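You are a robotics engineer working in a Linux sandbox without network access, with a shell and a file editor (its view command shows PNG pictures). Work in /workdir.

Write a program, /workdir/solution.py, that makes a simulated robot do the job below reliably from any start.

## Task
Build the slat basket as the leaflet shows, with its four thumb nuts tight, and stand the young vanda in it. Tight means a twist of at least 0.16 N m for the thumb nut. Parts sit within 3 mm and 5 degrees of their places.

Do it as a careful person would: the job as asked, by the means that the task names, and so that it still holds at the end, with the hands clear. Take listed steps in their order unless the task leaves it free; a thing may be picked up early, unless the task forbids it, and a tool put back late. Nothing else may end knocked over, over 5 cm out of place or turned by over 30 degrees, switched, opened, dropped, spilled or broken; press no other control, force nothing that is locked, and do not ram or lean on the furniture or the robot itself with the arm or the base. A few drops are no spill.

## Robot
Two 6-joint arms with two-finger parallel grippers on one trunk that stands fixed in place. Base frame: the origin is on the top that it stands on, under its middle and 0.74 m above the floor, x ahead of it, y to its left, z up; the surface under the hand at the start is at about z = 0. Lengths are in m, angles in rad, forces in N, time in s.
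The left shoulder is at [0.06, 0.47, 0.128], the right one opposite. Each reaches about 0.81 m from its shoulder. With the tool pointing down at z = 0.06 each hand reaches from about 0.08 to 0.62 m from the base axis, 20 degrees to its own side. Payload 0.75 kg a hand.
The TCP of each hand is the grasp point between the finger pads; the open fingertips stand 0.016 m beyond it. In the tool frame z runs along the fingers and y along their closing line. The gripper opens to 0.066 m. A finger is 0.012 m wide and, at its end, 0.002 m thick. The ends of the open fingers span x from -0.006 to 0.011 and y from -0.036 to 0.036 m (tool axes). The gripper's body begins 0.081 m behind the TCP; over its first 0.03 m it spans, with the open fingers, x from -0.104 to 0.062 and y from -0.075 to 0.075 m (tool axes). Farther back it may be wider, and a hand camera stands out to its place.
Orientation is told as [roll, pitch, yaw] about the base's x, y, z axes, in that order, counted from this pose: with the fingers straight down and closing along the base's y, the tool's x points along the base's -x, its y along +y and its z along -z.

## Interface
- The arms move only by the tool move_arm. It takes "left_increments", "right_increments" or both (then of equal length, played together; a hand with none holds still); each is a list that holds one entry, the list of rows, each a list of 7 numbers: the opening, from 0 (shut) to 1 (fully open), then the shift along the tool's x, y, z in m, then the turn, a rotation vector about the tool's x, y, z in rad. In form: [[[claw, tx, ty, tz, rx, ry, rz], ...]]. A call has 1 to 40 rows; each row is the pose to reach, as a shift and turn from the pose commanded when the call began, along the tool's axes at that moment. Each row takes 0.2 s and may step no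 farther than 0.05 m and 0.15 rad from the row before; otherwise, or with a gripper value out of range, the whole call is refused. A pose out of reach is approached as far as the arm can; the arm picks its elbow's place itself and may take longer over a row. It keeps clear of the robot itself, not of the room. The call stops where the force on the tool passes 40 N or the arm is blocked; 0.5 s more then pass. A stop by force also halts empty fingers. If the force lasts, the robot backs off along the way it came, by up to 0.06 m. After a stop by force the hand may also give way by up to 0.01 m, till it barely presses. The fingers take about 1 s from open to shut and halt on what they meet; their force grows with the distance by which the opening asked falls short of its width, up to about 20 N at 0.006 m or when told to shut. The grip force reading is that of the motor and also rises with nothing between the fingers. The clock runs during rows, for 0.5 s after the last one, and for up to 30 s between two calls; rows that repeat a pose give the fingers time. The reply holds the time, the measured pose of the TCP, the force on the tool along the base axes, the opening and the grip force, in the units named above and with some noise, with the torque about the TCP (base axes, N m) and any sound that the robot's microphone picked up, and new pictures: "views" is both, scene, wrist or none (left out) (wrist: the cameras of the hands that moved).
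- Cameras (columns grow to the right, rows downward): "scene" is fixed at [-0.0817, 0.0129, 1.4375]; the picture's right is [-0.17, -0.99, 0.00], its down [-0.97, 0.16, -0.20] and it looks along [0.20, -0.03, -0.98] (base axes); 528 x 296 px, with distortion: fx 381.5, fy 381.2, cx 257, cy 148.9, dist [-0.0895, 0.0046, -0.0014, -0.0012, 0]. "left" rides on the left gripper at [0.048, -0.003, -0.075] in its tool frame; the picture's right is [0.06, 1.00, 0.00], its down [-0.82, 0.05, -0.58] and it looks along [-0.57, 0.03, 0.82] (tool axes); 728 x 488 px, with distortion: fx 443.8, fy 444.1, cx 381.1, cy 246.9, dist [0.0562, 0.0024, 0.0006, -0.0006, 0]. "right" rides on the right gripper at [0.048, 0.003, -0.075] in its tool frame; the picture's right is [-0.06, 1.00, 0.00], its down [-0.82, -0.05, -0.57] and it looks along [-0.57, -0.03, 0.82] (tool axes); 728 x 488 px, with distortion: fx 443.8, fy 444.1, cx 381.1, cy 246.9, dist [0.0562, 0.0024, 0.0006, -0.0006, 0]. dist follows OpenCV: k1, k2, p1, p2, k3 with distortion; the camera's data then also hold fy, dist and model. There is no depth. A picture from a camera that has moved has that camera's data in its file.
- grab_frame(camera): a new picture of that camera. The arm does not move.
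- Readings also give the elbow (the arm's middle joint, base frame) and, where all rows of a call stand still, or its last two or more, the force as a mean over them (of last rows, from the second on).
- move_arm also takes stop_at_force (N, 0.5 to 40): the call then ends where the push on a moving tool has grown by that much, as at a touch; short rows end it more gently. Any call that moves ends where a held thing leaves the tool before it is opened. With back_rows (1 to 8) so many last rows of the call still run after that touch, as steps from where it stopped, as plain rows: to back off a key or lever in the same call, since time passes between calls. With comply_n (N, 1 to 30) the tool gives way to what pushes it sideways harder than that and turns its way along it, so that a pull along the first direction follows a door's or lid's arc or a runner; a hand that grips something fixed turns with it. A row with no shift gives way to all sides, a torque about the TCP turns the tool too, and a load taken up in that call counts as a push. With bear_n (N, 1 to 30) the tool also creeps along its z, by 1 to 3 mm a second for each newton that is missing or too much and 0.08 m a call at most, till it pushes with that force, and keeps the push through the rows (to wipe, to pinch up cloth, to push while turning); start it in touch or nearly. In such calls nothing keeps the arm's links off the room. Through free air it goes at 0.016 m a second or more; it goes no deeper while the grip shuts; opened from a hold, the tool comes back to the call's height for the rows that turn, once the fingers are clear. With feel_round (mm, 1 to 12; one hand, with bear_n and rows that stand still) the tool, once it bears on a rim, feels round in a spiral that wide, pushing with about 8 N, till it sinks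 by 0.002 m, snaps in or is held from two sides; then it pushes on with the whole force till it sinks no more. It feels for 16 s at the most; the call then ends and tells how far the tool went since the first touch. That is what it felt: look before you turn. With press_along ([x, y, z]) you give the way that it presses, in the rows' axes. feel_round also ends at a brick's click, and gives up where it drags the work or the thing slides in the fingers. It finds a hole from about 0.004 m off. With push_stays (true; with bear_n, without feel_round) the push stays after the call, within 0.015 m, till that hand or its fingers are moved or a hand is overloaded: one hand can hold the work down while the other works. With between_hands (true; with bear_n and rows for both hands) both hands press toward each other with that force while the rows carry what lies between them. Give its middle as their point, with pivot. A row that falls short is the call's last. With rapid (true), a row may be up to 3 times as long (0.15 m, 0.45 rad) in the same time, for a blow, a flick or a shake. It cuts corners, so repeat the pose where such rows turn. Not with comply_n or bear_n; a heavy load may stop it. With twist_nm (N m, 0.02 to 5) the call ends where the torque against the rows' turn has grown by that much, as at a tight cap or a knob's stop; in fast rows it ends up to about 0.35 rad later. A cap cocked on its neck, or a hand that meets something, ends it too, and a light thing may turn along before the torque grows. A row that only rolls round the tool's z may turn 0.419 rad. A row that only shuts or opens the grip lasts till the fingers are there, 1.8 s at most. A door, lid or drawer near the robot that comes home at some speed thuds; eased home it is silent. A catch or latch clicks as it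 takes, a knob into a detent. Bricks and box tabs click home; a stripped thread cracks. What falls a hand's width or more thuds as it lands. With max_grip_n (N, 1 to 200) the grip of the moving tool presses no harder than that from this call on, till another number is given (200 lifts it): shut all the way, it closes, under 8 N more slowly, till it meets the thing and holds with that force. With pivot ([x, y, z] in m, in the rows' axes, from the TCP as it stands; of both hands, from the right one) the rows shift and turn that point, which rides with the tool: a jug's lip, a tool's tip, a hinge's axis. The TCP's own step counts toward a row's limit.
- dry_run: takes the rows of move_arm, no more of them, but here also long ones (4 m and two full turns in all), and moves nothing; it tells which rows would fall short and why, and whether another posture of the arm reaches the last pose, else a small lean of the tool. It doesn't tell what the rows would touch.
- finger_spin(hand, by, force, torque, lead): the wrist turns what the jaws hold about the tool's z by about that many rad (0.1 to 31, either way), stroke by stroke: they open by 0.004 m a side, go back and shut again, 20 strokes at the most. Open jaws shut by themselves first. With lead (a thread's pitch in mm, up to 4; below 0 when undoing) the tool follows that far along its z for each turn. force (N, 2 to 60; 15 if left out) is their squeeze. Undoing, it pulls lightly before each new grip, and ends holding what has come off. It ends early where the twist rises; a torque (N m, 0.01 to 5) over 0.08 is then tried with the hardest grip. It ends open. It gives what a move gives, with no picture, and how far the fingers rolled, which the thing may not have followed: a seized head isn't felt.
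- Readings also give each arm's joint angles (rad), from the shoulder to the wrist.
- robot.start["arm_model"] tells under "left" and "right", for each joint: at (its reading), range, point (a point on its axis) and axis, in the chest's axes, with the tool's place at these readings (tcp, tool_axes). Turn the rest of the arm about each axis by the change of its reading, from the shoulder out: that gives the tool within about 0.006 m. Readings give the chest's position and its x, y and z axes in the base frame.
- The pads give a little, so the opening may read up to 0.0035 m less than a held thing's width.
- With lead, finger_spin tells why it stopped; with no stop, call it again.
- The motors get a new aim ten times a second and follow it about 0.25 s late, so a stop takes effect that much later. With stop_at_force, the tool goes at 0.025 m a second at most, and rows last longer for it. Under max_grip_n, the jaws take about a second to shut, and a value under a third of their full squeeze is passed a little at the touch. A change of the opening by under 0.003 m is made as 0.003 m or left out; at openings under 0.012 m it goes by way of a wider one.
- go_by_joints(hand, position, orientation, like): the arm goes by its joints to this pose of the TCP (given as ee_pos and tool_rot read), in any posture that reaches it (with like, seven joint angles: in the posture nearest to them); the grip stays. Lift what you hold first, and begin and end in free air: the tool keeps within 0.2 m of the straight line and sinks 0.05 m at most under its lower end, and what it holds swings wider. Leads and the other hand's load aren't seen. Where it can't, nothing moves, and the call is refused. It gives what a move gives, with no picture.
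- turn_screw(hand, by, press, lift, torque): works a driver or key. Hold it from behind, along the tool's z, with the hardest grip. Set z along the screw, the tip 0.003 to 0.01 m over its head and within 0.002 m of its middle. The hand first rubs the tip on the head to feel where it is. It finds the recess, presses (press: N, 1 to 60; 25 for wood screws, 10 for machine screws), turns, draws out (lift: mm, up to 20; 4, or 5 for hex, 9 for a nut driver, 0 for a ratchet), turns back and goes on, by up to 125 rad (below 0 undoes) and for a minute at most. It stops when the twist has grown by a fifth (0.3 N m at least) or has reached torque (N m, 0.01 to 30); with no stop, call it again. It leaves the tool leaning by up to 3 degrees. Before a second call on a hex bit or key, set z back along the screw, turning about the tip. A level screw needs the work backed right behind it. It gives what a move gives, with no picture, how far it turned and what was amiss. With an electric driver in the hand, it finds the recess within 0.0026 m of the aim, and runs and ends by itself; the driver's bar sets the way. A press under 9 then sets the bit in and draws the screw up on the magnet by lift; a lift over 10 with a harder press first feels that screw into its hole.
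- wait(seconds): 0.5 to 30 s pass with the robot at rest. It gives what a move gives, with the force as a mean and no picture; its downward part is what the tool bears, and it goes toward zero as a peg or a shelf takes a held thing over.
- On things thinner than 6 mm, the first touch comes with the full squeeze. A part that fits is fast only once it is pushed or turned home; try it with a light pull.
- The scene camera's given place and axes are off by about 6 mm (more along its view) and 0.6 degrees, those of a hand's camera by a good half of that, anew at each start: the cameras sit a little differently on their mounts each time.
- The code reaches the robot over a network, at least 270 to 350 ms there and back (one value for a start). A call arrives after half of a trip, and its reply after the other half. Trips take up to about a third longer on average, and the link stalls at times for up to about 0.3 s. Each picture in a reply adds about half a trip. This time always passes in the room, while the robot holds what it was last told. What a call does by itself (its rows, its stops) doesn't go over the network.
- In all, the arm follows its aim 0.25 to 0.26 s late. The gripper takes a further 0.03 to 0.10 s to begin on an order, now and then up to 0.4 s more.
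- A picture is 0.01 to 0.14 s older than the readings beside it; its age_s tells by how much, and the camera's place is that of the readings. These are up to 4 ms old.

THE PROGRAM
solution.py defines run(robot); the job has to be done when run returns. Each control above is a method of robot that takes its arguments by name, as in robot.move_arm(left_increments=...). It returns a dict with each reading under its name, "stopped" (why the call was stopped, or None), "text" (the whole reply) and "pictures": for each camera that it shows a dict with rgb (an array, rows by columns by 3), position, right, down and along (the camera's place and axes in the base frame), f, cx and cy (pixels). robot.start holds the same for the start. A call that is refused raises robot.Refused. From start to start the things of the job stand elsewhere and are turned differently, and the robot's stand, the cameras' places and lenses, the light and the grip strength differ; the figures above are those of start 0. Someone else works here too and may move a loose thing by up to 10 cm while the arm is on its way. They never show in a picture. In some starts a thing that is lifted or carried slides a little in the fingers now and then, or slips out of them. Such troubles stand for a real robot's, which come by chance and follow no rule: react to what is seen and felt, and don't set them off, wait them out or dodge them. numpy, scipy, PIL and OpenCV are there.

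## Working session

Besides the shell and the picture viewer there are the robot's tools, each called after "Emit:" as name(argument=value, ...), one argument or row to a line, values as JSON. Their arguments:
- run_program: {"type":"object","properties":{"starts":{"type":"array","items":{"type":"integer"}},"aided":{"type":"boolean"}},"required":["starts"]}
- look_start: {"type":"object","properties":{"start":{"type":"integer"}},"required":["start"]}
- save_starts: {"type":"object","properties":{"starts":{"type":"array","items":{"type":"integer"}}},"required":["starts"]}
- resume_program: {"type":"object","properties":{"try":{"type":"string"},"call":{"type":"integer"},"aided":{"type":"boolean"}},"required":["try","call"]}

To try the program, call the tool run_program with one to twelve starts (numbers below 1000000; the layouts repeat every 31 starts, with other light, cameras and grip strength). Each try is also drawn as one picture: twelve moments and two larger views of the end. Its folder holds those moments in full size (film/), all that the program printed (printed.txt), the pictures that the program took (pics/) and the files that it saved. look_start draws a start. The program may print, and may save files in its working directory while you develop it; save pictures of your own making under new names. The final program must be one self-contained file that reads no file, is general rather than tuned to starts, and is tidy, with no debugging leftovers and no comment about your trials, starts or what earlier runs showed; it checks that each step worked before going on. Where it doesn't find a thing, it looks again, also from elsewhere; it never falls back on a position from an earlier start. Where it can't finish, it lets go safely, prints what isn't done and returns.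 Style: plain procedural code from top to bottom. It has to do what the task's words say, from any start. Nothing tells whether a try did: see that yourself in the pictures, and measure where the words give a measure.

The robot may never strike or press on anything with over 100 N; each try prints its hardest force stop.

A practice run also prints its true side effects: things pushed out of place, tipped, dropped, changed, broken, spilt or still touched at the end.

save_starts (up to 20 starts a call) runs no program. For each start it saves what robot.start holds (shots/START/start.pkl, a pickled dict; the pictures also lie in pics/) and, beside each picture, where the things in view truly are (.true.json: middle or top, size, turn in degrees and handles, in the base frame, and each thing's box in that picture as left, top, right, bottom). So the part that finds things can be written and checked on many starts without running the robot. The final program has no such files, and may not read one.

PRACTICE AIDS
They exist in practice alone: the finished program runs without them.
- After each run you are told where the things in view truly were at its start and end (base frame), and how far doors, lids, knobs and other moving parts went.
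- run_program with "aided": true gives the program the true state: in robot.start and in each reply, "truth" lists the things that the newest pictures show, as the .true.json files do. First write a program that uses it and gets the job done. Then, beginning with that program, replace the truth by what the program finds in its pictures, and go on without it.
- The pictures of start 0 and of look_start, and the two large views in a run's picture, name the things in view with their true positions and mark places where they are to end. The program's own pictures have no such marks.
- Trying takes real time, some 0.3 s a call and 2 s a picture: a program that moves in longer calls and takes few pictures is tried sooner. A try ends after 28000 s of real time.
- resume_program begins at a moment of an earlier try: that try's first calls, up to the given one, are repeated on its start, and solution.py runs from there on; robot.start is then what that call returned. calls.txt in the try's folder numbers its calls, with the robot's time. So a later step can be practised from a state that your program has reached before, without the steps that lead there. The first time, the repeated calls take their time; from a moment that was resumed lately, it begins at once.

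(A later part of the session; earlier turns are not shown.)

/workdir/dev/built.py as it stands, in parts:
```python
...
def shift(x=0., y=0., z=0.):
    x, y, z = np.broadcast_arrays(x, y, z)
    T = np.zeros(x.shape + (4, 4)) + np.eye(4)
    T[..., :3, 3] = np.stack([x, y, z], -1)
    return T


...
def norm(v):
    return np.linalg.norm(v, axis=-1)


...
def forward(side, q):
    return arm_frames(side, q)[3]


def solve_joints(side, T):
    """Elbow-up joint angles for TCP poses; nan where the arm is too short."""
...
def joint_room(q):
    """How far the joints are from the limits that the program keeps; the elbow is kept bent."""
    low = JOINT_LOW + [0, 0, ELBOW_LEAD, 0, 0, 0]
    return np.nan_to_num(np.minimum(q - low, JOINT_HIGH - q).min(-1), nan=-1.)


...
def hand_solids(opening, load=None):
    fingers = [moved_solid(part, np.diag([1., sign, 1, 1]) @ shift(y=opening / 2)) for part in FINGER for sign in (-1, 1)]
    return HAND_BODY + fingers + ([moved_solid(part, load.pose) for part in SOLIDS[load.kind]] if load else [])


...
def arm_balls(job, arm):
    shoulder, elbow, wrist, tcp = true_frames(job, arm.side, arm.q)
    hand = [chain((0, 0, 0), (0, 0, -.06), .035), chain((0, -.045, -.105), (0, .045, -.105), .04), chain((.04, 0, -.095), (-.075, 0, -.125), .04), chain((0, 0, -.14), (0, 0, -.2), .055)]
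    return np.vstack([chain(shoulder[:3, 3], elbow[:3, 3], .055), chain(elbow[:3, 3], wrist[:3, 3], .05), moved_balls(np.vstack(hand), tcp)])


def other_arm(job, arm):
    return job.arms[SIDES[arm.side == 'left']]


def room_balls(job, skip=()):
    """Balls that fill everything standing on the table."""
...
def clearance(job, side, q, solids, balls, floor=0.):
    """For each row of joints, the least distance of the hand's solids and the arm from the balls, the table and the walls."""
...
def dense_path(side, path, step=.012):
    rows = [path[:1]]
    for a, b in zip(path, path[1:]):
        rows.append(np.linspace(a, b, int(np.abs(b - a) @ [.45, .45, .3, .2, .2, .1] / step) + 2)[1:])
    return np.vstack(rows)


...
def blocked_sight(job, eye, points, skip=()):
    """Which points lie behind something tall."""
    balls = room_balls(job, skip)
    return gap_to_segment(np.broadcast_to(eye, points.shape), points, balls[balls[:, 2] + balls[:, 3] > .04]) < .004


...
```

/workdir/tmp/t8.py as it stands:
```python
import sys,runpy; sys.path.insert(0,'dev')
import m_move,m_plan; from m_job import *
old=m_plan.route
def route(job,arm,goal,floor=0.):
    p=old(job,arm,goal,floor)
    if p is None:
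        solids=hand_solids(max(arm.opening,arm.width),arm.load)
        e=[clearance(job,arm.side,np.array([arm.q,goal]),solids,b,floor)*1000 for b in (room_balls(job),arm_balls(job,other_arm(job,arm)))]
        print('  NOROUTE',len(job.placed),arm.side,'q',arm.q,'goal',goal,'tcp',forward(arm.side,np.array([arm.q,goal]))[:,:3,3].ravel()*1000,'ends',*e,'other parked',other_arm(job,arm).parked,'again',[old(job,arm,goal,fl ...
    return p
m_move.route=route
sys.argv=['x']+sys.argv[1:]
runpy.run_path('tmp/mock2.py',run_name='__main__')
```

```bash
cd /workdir; cat > tmp/ed.py <<'EOF'
def sub(f,a,b):
    s=open(f).read(); assert s.count(a)==1,(f,a,s.count(a)); open(f,'w').write(s.replace(a,b))
def between(f,a,b,new):
    s=open(f).read(); i=s.index(a); j=s.index(b,i) if b else len(s); open(f,'w').write(s[:i]+new+s[j:])
F,L,P,N,J,M,R,PL,E,SH=['/workdir/dev/m_%s.py'%n for n in 'find look part nut job move rods plan est shape'.split()]
EOF
python3 - <<'EOF'
import sys; sys.path.insert(0,'tmp')
from ed import *
between(PL,"def route(","def blocked_sight(",'''def keeps_clear(job, trip, path):
    """Whether a joint path keeps the travel gap, less only near the trip's ends."""
    q = dense_path(trip.side, np.vstack(path))
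    need = np.minimum(TRAVEL_GAP, (trip.gaps + .15 * norm(forward(trip.side, q)[:, None, :3, 3] - trip.tips)).min(1))
    return all((clearance(job, trip.side, q[k::4], trip.solids, trip.balls, trip.floor) >= need[k::4]).all() for k in range(min(4, len(q))))


def way_out(job, trip, q):
    """Joints from which the hand can come straight down, or in along its fingers, to q."""
    T = forward(trip.side, q)
    outs = solve_joints(trip.side, np.array([pose for d in (.11, .07, .04) for pose in (shift(z=d) @ T, T @ shift(z=-d))]))
    return next((out for out in [*outs, q - [0, .15, 0, 0, 0, 0]] if joint_room(out) > .03 and keeps_clear(job, trip, [q, out])), q)


def route(job, arm, goal, floor=0.):
    """Joint waypoints to the goal; None where there is no way."""
    ends = np.array([arm.q, goal])
    trip = Record(side=arm.side, solids=hand_solids(max(arm.opening, arm.width), arm.load), floor=floor, tips=forward(arm.side, ends)[:, :3, 3],
                  balls=np.vstack([room_balls(job), arm_balls(job, other_arm(job, arm))]))
    trip.gaps = clearance(job, arm.side, ends, trip.solids, trip.balls, floor) - .0015
    for count in (150, 500) if np.isfinite(goal).all() else ():
        first, last = ends if count < 500 else [way_out(job, trip, q) for q in ends]
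        lifts = job.dice.normal([0, -.3, 0, 0, 0, 0], [.15, .25, .3, .1, .1, .2], (count, 2, 6)) * np.linspace(.15, 1.4, count)[:, None, None]
        lifts[..., 4] -= lifts[..., 1] + lifts[..., 2]
        vias = first + np.sort(np.clip(job.dice.uniform(-.3, 1.3, (count, 2, 1)), 0, 1), 1) * (last - first) + lifts
        for via in [vias[0, :0]] + [via[k % 3 == 1:2 - (k % 3 == 2)] for k, via in enumerate(vias) if joint_room(via).min() > .03]:
            if keeps_clear(job, trip, [first, via, last]):
                return np.vstack([first, via, last, goal])
    return None


''')
EOF
export OMP_NUM_THREADS=1 OPENBLAS_NUM_THREADS=1; (python3 tmp/t8.py 16 20 24 9 > tmp/ma.txt 2>&1 & python3 tmp/t8.py 5 13 1 7 > tmp/mb.txt 2>&1; wait); cat tmp/ma.txt tmp/mb.txt
```

```text
  NOROUTE 14 left q [-1.2  0.7  0.8  0.4  1.4  1.9] goal [-0.4 -0.1  1.4 -0.1  2.1 -0.4] tcp [361.8 -36.  142.5 300.  360.  330. ] ends [ 5.8 40. ] [40. 40.] other parked True again [False, False, False]
  NOROUTE 14 right q [ 0.4 -0.1  1.4  0.1  2.1  0.4] goal [ 1.3  0.6  1.3  0.   1.3 -1.9] tcp [ 300.  -360.   330.   209.5    9.    63.5] ends [40.  23.4] [ 40.  -30.9] other parked False again [False, False, False]
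16 [355. -67.  35.] MnutC:r0.3 + slide[-15. -30.] 14:r2.6(False, True, True) + + cpu 31
20 [355.  41. -35.] MdarkC:l0.5 MpaleC:l1.2 slide[-15. -15.] + + + cpu 26
  NOROUTE 6 right q [ 0.4 -0.1  1.4  0.1  2.1  0.4] goal [0.3 0.7 1.1 0.  1.5 0.3] tcp [ 300.  -360.   330.   532.  -312.8   64.1] ends [40.   2.6] [40. 40.] other parked True again [False, False, False]
24 [355. -55. -35.] 6:r1.7(False, True, True) slide[-15.  35.] + + + cpu 24
  NOROUTE 14 left q [-1.2  0.7  0.8  0.3  1.5  1.9] goal [-0.4 -0.1  1.4 -0.1  2.1 -0.4] tcp [351.8 -29.  142.8 300.  360.  330. ] ends [ 5.7 40. ] [40. 40.] other parked True again [False, False, False]
  NOROUTE 14 right q [ 0.4 -0.1  1.4  0.1  2.1  0.4] goal [1.4 0.6 1.3 0.  1.3 1.4] tcp [ 300.  -360.   330.   161.5   20.    63.5] ends [40. 40.] [40.  -6.4] other parked False again [False, False, False]
  NOROUTE 15 left q [-1.3  0.7  0.9  0.4  1.2  1.7] goal [-0.4 -0.1  1.4 -0.1  2.1 -0.4] tcp [ 265.3 -114.4  128.4  300.   360.   330. ] ends [25.5 40. ] [26.5 40. ] other parked False again [True, True, True]
  NOROUTE 15 right q [0.9 0.8 0.6 0.  1.8 0.9] goal [1.5 0.6 1.2 0.  1.3 1.5] tcp [389.4 -27.9 154.5 121.5  40.   63.5] ends [35.4 40. ] [ 32.8 -43.6] other parked False again [False, False, False]
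9 [355. -70.  35.] Mpale:l0.0 slide[-25. -20.] Mnut:l2.8 14:r2.6(False, True, True) + 15:r2.0(False, True, True) + + cpu 45
  NOROUTE 14 left q [-1.2  0.7  0.8  0.4  1.4  2. ] goal [-0.4 -0.1  1.4 -0.1  2.1 -0.4] tcp [366.  -36.7 142.6 300.  360.  330. ] ends [ 5.8 40. ] [40. 40.] other parked True again [False, False, False]
  NOROUTE 14 right q [ 0.4 -0.1  1.4  0.1  2.1  0.4] goal [1.6 0.8 0.9 0.  1.4 0.1] tcp [ 300.  -360.   330.    65.2   78.5   63.5] ends [40.  25.2] [40. 40.] other parked False again [False, False, False]
5 [355. -76. -35.] slide[-15. -20.] 14:r2.6(False, True, True) + + + cpu 26
13 [355. 170. -35.] slide[0. 0.] + + + Mvanda:r0.6 cpu 20
1 [355.  26.  35.] slide[-10. -10.] + + + cpu 23
7 [355. -64. 105.] MpaleC:r3.3 Mdark:l0.2 slide[-15.  30.] + + + cpu 29
```

View /workdir/shots/21/pics/000_scene.png

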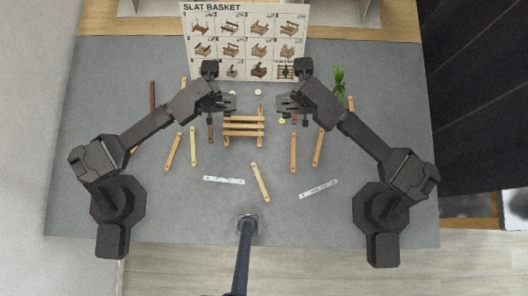

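```bash
cd /workdir && ls && ls dev && wc -l dev/m_*.py && cat solution.py && cat dev/lab.py && cat dev/exp.py && cat dev/dbg.py
```

```text
dev
pics
runs
shots
solution.py
start0
tmp
__pycache__
build.py
built.py
dbg.py
ds.py
edge.py
ex.py
exp.py
geo.py
kin.py
lab.py
ls.py
m_edge.py
m_est.py
m_find.py
m_job.py
m_kin.py
m_look.py
m_move.py
m_nut.py
m_part.py
m_plan.py
m_rods.py
m_shape.py
rec.py
replay.py
sheet.py
tu.py
   167 dev/m_edge.py
   169 dev/m_est.py
   334 dev/m_find.py
    95 dev/m_job.py
   117 dev/m_kin.py
   204 dev/m_look.py
   145 dev/m_move.py
   272 dev/m_nut.py
   313 dev/m_part.py
   155 dev/m_plan.py
   149 dev/m_rods.py
    57 dev/m_shape.py
  2177 total
import sys,traceback; sys.path.insert(0,'/workdir/dev')
import dbg,lab
def run(robot):
    try: lab.run(robot)
    except Exception:
        dbg.log(traceback.format_exc()); print('EXC',traceback.format_exc()[-200:])
from m_job import *
import dbg,exp,m_nut,m_move
def truth(job):
    T=job.robot.last.get('truth') or []
    T=T if isinstance(T,list) else T.get('things',[])
    return [(t['name'][:6],np.array(t['centre'])*1000,t['yaw'],t['tilt']) for t in T if ('nut' in t['name'] or 'strap' in t['name'] or 'vanda' in t['name']) and t['centre'][2]>.06]
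def run(robot):
    job=dbg.resume(robot,'020_start0',389); take_readings(job,job.robot.start)
    arm=job.arms['left']; middle=arm.q[5]-STROKE; holder=job.arms['right']
    old=m_nut.centre_on_nut
    def centre(job,arm):
        log('    truth',truth(job)); return old(job,arm)
    m_nut.centre_on_nut=centre
    tight=run_down(job,arm,middle)
    arm.opening=NUT_OPEN; roll(job,arm,middle)
    relax(job,holder); straight(job,holder,shift(z=.04)@tool_pose(job,holder),.008,free=False)
    set_opening(job,arm,NUT_OPEN); straight(job,arm,shift(z=.03)@tool_pose(job,arm)); base_may_have_moved(job,.003)
    kind,seat=STEPS[14]
    T=find_on_rods(job,arm,'nut',seat); log('NUT',tight,T is not None and (T-seat)[:3,3]*1000)
    job.placed.append(STEPS[14])
    exp.finish(job)
from m_job import *
import dbg,m_job,m_nut,glob,os
from rec import Rec
def where(robot):
    """finds the checkpoint whose time matches"""
    for f in sorted(glob.glob(f'/workdir/runs/0*_start*/dbg.txt')):
        for l in open(f):
            w=l.split()
            if len(w)>3 and w[2]=='CHECKPOINT' and abs(float(w[1][:-1])-robot.start['t'])<.6:
                j=pickle.load(open(glob.glob(os.path.dirname(f)+f'/job_{int(w[0]):04d}_*.pkl')[0],'rb'))
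                if all(np.abs(a.q-solve_joints(s,read_pose(robot.start,s))).max()<.03 for s,a in j.arms.items()): return f.split('/')[-2],int(w[0])
import pickle
def resumed(robot):
    job=dbg.resume(robot,*where(robot)); take_readings(job,job.robot.start)
    return job
def finish(job):
    build(job)
    for arm in job.arms.values(): put_aside(job,arm); park(job,arm)
def run(robot):
    if robot.start['t']>1: finish(resumed(robot))
    else:
        robot=Rec(robot); dbg.S['robot']=robot; m_job.run(robot)
import pickle,time,os,numpy as np
np.set_printoptions(suppress=True,linewidth=220,precision=1)
S=dict(robot=None,f=None)
def fmt(a):
    return f'{a:.2f}' if isinstance(a,(float,np.floating)) else str(a)
def log(*a):
    r=S['robot']
    if r is None: print(*map(fmt,a)); return
    if S['f'] is None: S['f']=open('dbg.txt','w')
    print(r.n-1,f"{r.last['t']:.0f}s",*map(fmt,a),file=S['f'],flush=True)
def checkpoint(job,tag):
    r=S['robot']
    if r is None: return
    rob=job.robot; job.robot=None; views={s:a.view for s,a in job.arms.items()}
    pickle.dump(job,open(f'job_{r.n-1:04d}_{tag}.pkl','wb')); job.robot=rob
    log('CHECKPOINT',tag,'cpu',round(time.process_time()),'real',round(time.time()-r.t0),*[x for a in job.arms.values() for x in (a.sag*1000,a.play*1000)])
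def picture(name,im):
    import cv2; r=S['robot']
    cv2.imwrite(f'dbg_{r.n-1 if r else 0:04d}_{name}.jpg',im[...,::-1])
def resume(robot,run,call):
    """loads the checkpoint of that call"""
    import glob; from rec import Rec
    robot=Rec(robot); robot.n=call+1; S['robot']=robot
    job=pickle.load(open(glob.glob(f'/workdir/runs/{run}/job_{call:04d}_*.pkl')[0],'rb')); job.robot=robot
    for a in job.arms.values():
        if not hasattr(a,'barred'): a.barred=[]
    for k,v in dict(last_place={},stuck=False,vanda_tries=0,base_known=True).items():
        if not hasattr(job,k): setattr(job,k,v)
    for t in job.things:
        if not hasattr(t,'lie'): t.lie=np.eye(4); t.stray=False
    return job
```

```bash
cd /workdir && cat dev/m_job.py dev/m_nut.py
```

```text
from m_nut import *

# ---------------------------------------------------------------- the job

LAYERS = ('dark', 'pale', 'pale', 'dark', 'pale', 'pale', 'strap')


def layer_seats(layer):
    """The two seats of a layer in the base's frame; the layers cross each other."""
    return [turn(2, np.pi / 2 * (layer % 2 == 0 and LAYERS[layer] != 'strap')) @ shift(0, y, min(SLAT_TALL * (layer + 1), STACK_TOP)) for y in (-PITCH, PITCH)]


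STEPS = ([(kind, seat) for layer, kind in enumerate(LAYERS) for seat in layer_seats(layer)] + [('nut', seat) for seat in NUT_SEATS]
         + [('vanda', shift(z=FLOOR_TOP))])
SETTERS = {'pale': set_bar, 'dark': set_bar, 'strap': set_bar, 'nut': set_nut, 'vanda': set_vanda}


def begin(robot):
    job = Record(robot=robot, arms={side: new_arm(side) for side in SIDES}, things=[], placed=[], grey={}, last_place={},
                 surveyed=False, base_known=True, stuck=False, vanda_tries=0, dice=np.random.default_rng(1))
    job.names = 0  #D
    job.mean, job.cover = new_belief()
    take_readings(job, robot.start)
    for arm in job.arms.values():
        arm.command = arm.q + arm.sag
        follow(job, arm, [arm.q + [0, -.17, 0, 0, .17, 0], park_joints(arm.side) + [0, -.03, 0, 0, .03, 0]], free=False, look=True)
        fix_command(job, arm, park_joints(arm.side))
        arm.parked = True
    job.open_view = {side: arm.view for side, arm in job.arms.items()}
    return job


def clear_corners(job):
    """Moves the parts that the growing basket would shut in to free places."""
    later = Record(**{**vars(job), 'placed': STEPS[:12]})
    for thing in loose_parts(job):
        costs = [taking_costs(later, arm, pose_of(job, thing), thing.kind, grips_for(thing.kind, False)[0], loose_parts(job), .006) for arm in job.arms.values()]
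        if among(thing, job.things) and not thing.tries and not np.isfinite(costs).any() and all([put_aside(job, arm) for arm in job.arms.values()]):
            log('cornered', thing.kind, thing.name, pose_of(job, thing)[:2, 3] * 1000)  #D
            move_part(job, [thing], [seat for kind, seat in STEPS if kind == thing.kind][-1], later)
            later.things = job.things


def next_step(job):
    """Of the lowest open seats, one that a part can be brought to directly."""
    steps = [(kind, seat) for kind, seat in STEPS if not any(np.allclose(seat, done) for _, done in job.placed)]
    level = [step for step in steps if step[1][2, 3] == steps[0][1][2, 3]]
    return next((step for step in level if len(level) > 1 and plan_part(job, *step)), level[0])


def set_part(job, kind, seat):
    if kind == 'vanda':
        for thing in [thing for thing in job.things if thing.kind == kind]:
            T = gauge_vanda(job, pose_of(job, thing))
            drop_thing(job, thing) if T is None else put_thing(job, thing, T)
    for _ in range(7):
        if not all([put_aside(job, arm) for arm in job.arms.values()]):
            break
        if not job.base_known and not any(check_basket(job, arm) for arm in sorted(job.arms.values(), key=lambda arm: arm.parked)):
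            break
        plan = fetch(job, kind, seat)
        if plan and SETTERS[kind](job, plan):
            job.placed.append((kind, seat))
            return True
        if plan is None or job.stuck:
            break
    return False


def build(job):
    while len(job.placed) < len(STEPS):
        checkpoint(job, f'p{len(job.placed)}')  #D
        if len(job.placed) >= STOP[0]:  #D
            return  #D
        if len(job.placed) in (0, 2, 4, 6):
            clear_corners(job)
        if len(job.placed) == 12:
            slide_basket(job)
        if not set_part(job, *next_step(job)):
            print('Not done: part', len(job.placed) + 1)
            return
    checkpoint(job, f'p{len(job.placed)}')  #D


STOP = [99]  #D


def run(robot):
    job = begin(robot)
    if meet_base(job):
        survey(job)
        build(job)
    for arm in job.arms.values():
        put_aside(job, arm)
        park(job, arm)
from m_rods import *

# ---------------------------------------------------------------- bringing the basket within reach of upright hands

STACK_TOP = 7 * SLAT_TALL - .0005
NUT_SEATS = [shift(x, y, STACK_TOP + STRAP_TALL) for x, y in CORNERS[::-1]]


def handy_shift(job):
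    """The short slide of the basket that best lets an upright hand reach each rod."""
    x, y = (a.ravel() for a in np.mgrid[-.04:.041:.005, -.04:.041:.005])
    slides = shift(x, y)[np.hypot(x, y) < .042]
    bases = slides @ pose_of(job, job.base)
    tools = bases[:, None, None] @ shift(z=.026) @ np.array([both_ways(seat) for seat in NUT_SEATS]) @ grips_for('nut')[0]
    room = np.max([joint_room(joints_for(job, side, tools)).max(2) for side in SIDES], 0).min(1)
    others, own = room_balls(job, [job.base]), BALLS['base'][::2]
    gap = np.array([(norm(carry(T, own[:, :3])[:, None] - others[:, :3]) - others[:, 3]).min() for T in bases])
    length = norm(slides[:, :2, 3])
    return slides[np.argmax(np.where((gap > .016) | (length < .001), np.minimum(room, .22) - 2 * length - .03 * (length > .001), -9))]


def slide_basket(job):
    """Draws the basket along by one of its top slats, if a rod is out of reach."""
    slide, (grips, extra), plans = handy_shift(job), grips_for('pale'), []
    log('slide', slide[:2, 3] * 1000)  #D
    if norm(slide[:2, 3]) < .001:
        return True
    for arm in job.arms.values():
        for way in np.vstack([both_ways(seat) for _, seat in job.placed[-2:]]):
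            poses = pose_of(job, job.base) @ way @ grips
            cost = strain(job, arm, poses, (0, HOVER), .029) + strain(job, arm, slide @ poses, (0, HOVER), .029, [job.base]) + extra
            plans.append((cost.min(), arm, way @ grips[np.argmin(cost)]))
    cost, arm, grip = min(plans, key=lambda plan: plan[0])
    if not np.isfinite(cost) or not check_basket(job, arm):
        return False
    if not travel(job, arm, joints_for(job, arm.side, shift(z=HOVER) @ pose_of(job, job.base) @ grip), opening=.029):
        return False
    if lower_to(job, arm, pose_of(job, job.base) @ grip):
        set_opening(job, arm, 0.)
        before = tool_pose(job, arm)
        if arm.width > .012:
            straight(job, arm, slide @ before, .004, free=False)
            put_thing(job, job.base, shift(*(tool_pose(job, arm) - before)[:2, 3]) @ pose_of(job, job.base), .002)
    set_opening(job, arm, OPENING['pale'])
    straight(job, arm, shift(z=HOVER) @ tool_pose(job, arm), .02)
    return check_basket(job, arm)


# ---------------------------------------------------------------- holding the basket still with the other hand

PRESS_SPOTS = np.array([(x, y, STACK_TOP - SLAT_TALL) for x in (-PITCH, PITCH) for y in (-.025, 0, .025)]
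                       + [(x, y, STACK_TOP + STRAP_TALL) for x in (-.041, .041) for y in (-PITCH, PITCH)])
SHUT_TIP = np.array([[x, y, FINGERTIP] for x in (-.0014, .0085) for y in (-.002, .002)])
STIFFNESS = np.array([180, 180, 180, 40, 40, 10])


def plan_press(job, arm, turner, seat):
    """A pose in the base's frame with the shut fingertips on the basket, far from the nut and clear of the hand that turns it."""
    count, base = 8000, pose_of(job, job.base)
    spots = np.vstack([PRESS_SPOTS] + [place[:3, 3] + [0, 0, NUT_TALL] for kind, place in job.placed if kind == 'nut'])
    lever = norm(spots[:, :2] - seat[:2, 3])
    spot = job.dice.choice(np.flatnonzero(lever > .085), count)
    poses = hand_pose(0., 0., 0., *job.dice.uniform([-np.pi, -1, -.9], [np.pi, 1, .9], (count, 3)).T)
    tips = carry(poses, SHUT_TIP)
    poses[:, :3, 3] = spots[spot] - tips[np.arange(count), tips[..., 2].argmin(1)]
    swept = np.vstack([arm_balls(job, Record(side=turner.side, q=turner.q + [0, 0, 0, 0, 0, roll])) for roll in (-STROKE, 0, STROKE)])
    cost = strain(job, arm, base @ poses, (.006, .03), 0., more_balls=swept) + 2 * np.arccos(-poses[:, 2, 2]) - 10 * lever[spot]
    able = np.isfinite(cost)
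    if not able.any():
        return None
    gap = clearance(job, arm.side, joints_for(job, arm.side, base @ poses[able]), hand_solids(0.), swept)
    cost[able] += 100 * np.maximum(.035 - gap, 0)
    k = np.argmin(cost)  #D
    log('press plan', arm.side, cost[k], able.sum(), 'spot', spots[spot[k]] * 1000, 'axis', poses[k, :3, 2], 'gap', gap[np.argmin(cost[able])] * 1000)  #D
    return poses[np.argmin(cost)]


def press_basket(job, arm, spot, force):
    """Sets the shut fingertips on the basket and bears straight down."""
    T = pose_of(job, job.base) @ spot
    if not travel(job, arm, joints_for(job, arm.side, shift(z=.03) @ T), opening=.0001) or not lower_to(job, arm, shift(z=-.001) @ T):
        return False
    tip = shift(z=FINGERTIP)
    lever = np.array([(forward(arm.side, arm.q + d) @ tip - forward(arm.side, arm.q) @ tip)[2, 3] for d in np.eye(6) * 1e-4]) * 1e4
    before, f0, c0 = arm.q, arm.force, arm.command  #D
    nudge(job, arm, -force * lever / STIFFNESS, 4)
    log('pressed', 'lever', lever * 1000, 'cmd', (arm.command - c0) * 1000, 'got', (arm.q - before) * 1000, 'F', f0, arm.force, 'tip', (forward(arm.side, arm.q) @ tip - forward(arm.side, before) @ tip)[:3, 3] * 1000)  #D
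    return True


# ---------------------------------------------------------------- screwing a nut on

NUT_OPEN, NUT_SHUT = .029, .013
TIGHT_TWIST = .19      # the least 0.16 N m and a margin
TWIST_PER_RAD = .35    # how fast the twist grows once the nut bears on the strap


def roll(job, arm, q6, views='none'):
    """Works the fingers, then turns the last joint alone to q6."""
    change = q6 - arm.command[5]
    commands = [arm.command + [0, 0, 0, 0, 0, change * share] for share in np.linspace(0, 1, int(abs(change) / .416) + 2)]
    return not play_rows(job, arm, commands, views=views)


def three_strokes(job, arm):
    """Shuts and turns, opens and turns back, and ends shut at the end of the third stroke."""
    forth = 2 * STROKE * np.array([0, .25, .5, .75, 1, 1])
    turned, arm.opening = np.tile(np.r_[forth, forth[-1] - forth], 3)[:-7], NUT_SHUT
    return not play_rows(job, arm, [arm.command + [0, 0, 0, 0, 0, angle] for angle in turned], 3 * (6 * [NUT_SHUT] + 6 * [NUT_OPEN]), views='none')


def twist_felt(arm):
    """The twist on the last joint, from the motor's torque and from how far the joint lags."""
    return (arm.moment[2] + .9 * STIFFNESS[5] * (arm.command[5] - arm.q[5])) / 2


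def centre_on_nut(job, arm, slack):
    """Trims the wrist and the shoulder till the nut in the latest picture is between the open fingers; gives its place, None if it isn't seen."""
    for _ in range(6):
        mount, tool = camera_mount(arm.side, job.mean[ARM_SLOT[arm.side]]), tool_pose(job, arm)
        start = inverse(tool @ mount) @ shift(*carry(tool, NUT_IN_HAND[None])[0])
        fit = search_fit(arm.view, NUT, start, body_spread(.003, .003, .003, .004, .004, .004), 14, .8)
        if not fit or fit.support < .6:
            picture('nonut', arm.view.rgb)  #D
            log('NO NUT', fit and fit.support)  #D
            return None
        miss = (mount @ fit.T)[:3, 3] - NUT_IN_HAND
        log('  centre', miss * 1000, fit.support, 'nut', (inverse(pose_of(job, job.base)) @ tool @ mount @ fit.T)[:3, 3] * 1000)  #D
        off = np.abs(miss - [0, 0, .0006]) / [slack, .003, .0018]
        joints = [3, 4] * int(off[:2].max() > 1) + [1] * int(off[2] > 1)
        if joints:
            J = np.array([carry(inverse(forward(arm.side, arm.q)) @ forward(arm.side, arm.q + d), NUT_IN_HAND[None])[0] - NUT_IN_HAND for d in np.eye(6) * 1e-4]) * 1e4
            change = np.zeros(6)
            change[joints] = np.linalg.lstsq(J[joints].T, miss * np.where(off > 1, .7, .2), rcond=None)[0]
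            nudge(job, arm, change)
        if off.max() < 1.7:
            break
        take_picture(job, arm)
    return (tool @ mount @ fit.T)[:3, 3]


def felt_stroke(job, arm, end, friction, most):
    """One stroke, in ever shorter steps as the twist grows; gives the twists felt and whether three steps in a row met the full twist."""
    arm.opening, felt = NUT_SHUT, []
    while arm.command[5] < end - .03:
        step = STROKE if most < .055 else max(.07, (TIGHT_TWIST - .04 - most) / TWIST_PER_RAD)
        if not roll(job, arm, min(arm.command[5] + step, end)) or arm.width < NUT_SHUT + .005:
            log('OFF NUT', arm.width * 1000)  #D
            break
        felt.append(twist_felt(arm) - friction)
        most = max(most, felt[-1])
        if len(felt) > 2 and min(felt[-3:]) > TIGHT_TWIST - .035 and np.mean(felt[-3:]) > TIGHT_TWIST:
            return felt, True
    return felt, False


def run_down(job, arm, middle, seat, trail):
    """Spins the nut down and tight, noting its places in trail. Where the fingers slip round it first, two slips at the full twist will do."""
    frictions, most, slips = [.06], 0., 0
    for _ in range(36):
        arm.opening = NUT_OPEN
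        place = centre_on_nut(job, arm, .002 if len(frictions) < 9 else .0013) if roll(job, arm, middle - STROKE, 'wrist') else None
        if place is None:
            return False
        trail.append(place)
        if len(frictions) < 9 and place[2] > seat[2, 3] + .0012 and frictions[-1] < np.median(frictions) + .08:
            three_strokes(job, arm)
            frictions.append(twist_felt(arm))
            log('strokes', frictions[-1] * 100, 'w', arm.width * 1000, 'F', other_arm(job, arm).force)  #D
            continue
        frictions += [np.median(frictions)] * (9 - len(frictions))
        felt, tight = felt_stroke(job, arm, middle + STROKE, np.median(frictions), most)
        log('stroke', tight, np.median(frictions) * 100, np.array(felt) * 100, 'w', arm.width * 1000, 'F', other_arm(job, arm).force)  #D
        most = max(felt, default=0.)
        slips += sum(twist > TIGHT_TWIST - .025 for twist in felt) > 1
        if tight or slips > 1:
            return True
    return False


def follow_basket(job, before, after):
    """Moves the basket's known pose as two of its points have moved."""
    (x0, y0, _), (x1, y1, _) = before[1] - before[0], after[1] - after[0]
    move = shift(*np.mean(after, 0)[:2]) @ turn(2, np.arctan2(y1, x1) - np.arctan2(y0, x0)) @ shift(*-np.mean(before, 0)[:2])
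    log('basket followed', (move @ pose_of(job, job.base) - pose_of(job, job.base))[:2, 3] * 1000, np.degrees(yaw_of(move)))  #D
    put_thing(job, job.base, move @ pose_of(job, job.base), .002)


def tighten(job, arm, seat, force):
    """Turns the nut between the fingers tight while the other hand holds the basket; both hands then rise."""
    holder, middle, tight, trail = other_arm(job, arm), arm.q[5], False, []
    for _ in range(4):
        spot = plan_press(job, holder, arm, seat)
        pressing = spot is not None and press_basket(job, holder, spot, force)
        if pressing:
            tip = tool_pose(job, holder) @ [0, 0, FINGERTIP, 1]
            tight = run_down(job, arm, middle, seat, trail)
            arm.opening = NUT_OPEN
            roll(job, arm, middle)
            if trail:
                follow_basket(job, [tip[:3], trail[0]], [(tool_pose(job, holder) @ [0, 0, FINGERTIP, 1])[:3], trail[-1]])
        if tool_pose(job, holder)[2, 3] < ABOVE_ALL:
            relax(job, holder)
            straight(job, holder, shift(z=.04) @ tool_pose(job, holder), .008, free=False)
        if pressing:
            break
    set_opening(job, arm, NUT_OPEN)
    straight(job, arm, shift(z=.03) @ tool_pose(job, arm))
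    base_may_have_moved(job, .002)
    return tight


def set_nut(job, plan):
    """Screws the held nut on, and goes back to it as long as it is on its rod and not tight."""
    arm, seat = plan.arm, plan.seat
    if not engage(job, arm, seat, .007):
        return False
    relax(job, arm)
    job.last_place['nut'], arm.load = tool_pose(job, arm)[:2, 3], None
    for force in (10., 12., 14.):
        tight = tighten(job, arm, seat, force)
        T = find_on_rods(job, arm, 'nut', seat)
        log('NUT', tight, T is not None and (T - seat)[:3, 3] * 1000)  #D
        if tight and (T is None or on_seat('nut', T, seat)):
            return True
        if T is None:
            return False
        grip = pose_of(job, job.base) @ shift(z=max(T[2, 3] - seat[2, 3], .002)) @ seat @ plan.grip
        if not travel(job, arm, joints_for(job, arm.side, shift(z=.024) @ grip), opening=NUT_OPEN + .004) or not lower_to(job, arm, grip):
            break
    job.stuck = True
    return False


# ---------------------------------------------------------------- standing the vanda in the basket

def stand_vanda(job, arm, seat):
    """Stands the held vanda on the basket's floor and measures it there; gives its entry and the grip that it was let go with."""
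    lower_to(job, arm, shift(z=-.001) @ pose_of(job, job.base) @ seat @ inverse(arm.load.pose))
    q = arm.q
    let_go(job, arm)
    vanda = add_thing(job, 'vanda', pose_of(job, job.base) @ seat, stray=True)
    T = gauge_vanda(job, pose_of(job, vanda))
    if T is None:
        drop_thing(job, vanda)
        return None, None
    put_thing(job, vanda, T)
    return vanda, inverse(T) @ true_pose(job, arm.side, q)


def set_vanda(job, plan):
    """Lowers the held vanda between the hoops, and takes it up again as it was let go till it stands in the middle."""
    arm = plan.arm
    T = pose_of(job, job.base) @ plan.seat @ inverse(arm.load.pose)
    if not travel(job, arm, joints_for(job, arm.side, shift(z=.095) @ T)) or not straight(job, arm, shift(z=HOVER) @ T):
        return False
    while still_held(job, arm):
        seat = min(both_ways(plan.seat), key=lambda way: abs(yaw_of(inverse(pose_of(job, job.base) @ way) @ tool_pose(job, arm) @ arm.load.pose)))
        vanda, grip = stand_vanda(job, arm, seat)
        if vanda is None:
            break
        miss = inverse(pose_of(job, job.base) @ seat) @ pose_of(job, vanda)
        log('VANDA', miss[:2, 3] * 1000, np.degrees(wrap(yaw_of(miss), np.pi)))  #D
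        job.vanda_tries += 1
        if miss[2, 2] < .99:
            break
        if norm(miss[:2, 3]) < .0014 + .0003 * job.vanda_tries and abs(wrap(yaw_of(miss), np.pi)) < .04 + .005 * job.vanda_tries:
            drop_thing(job, vanda)
            return True
        if job.vanda_tries > 5 or not take(job, Record(arm=arm, thing=vanda, end=np.eye(4), grip=grip, rest=np.eye(4))):
            break
    return False
```

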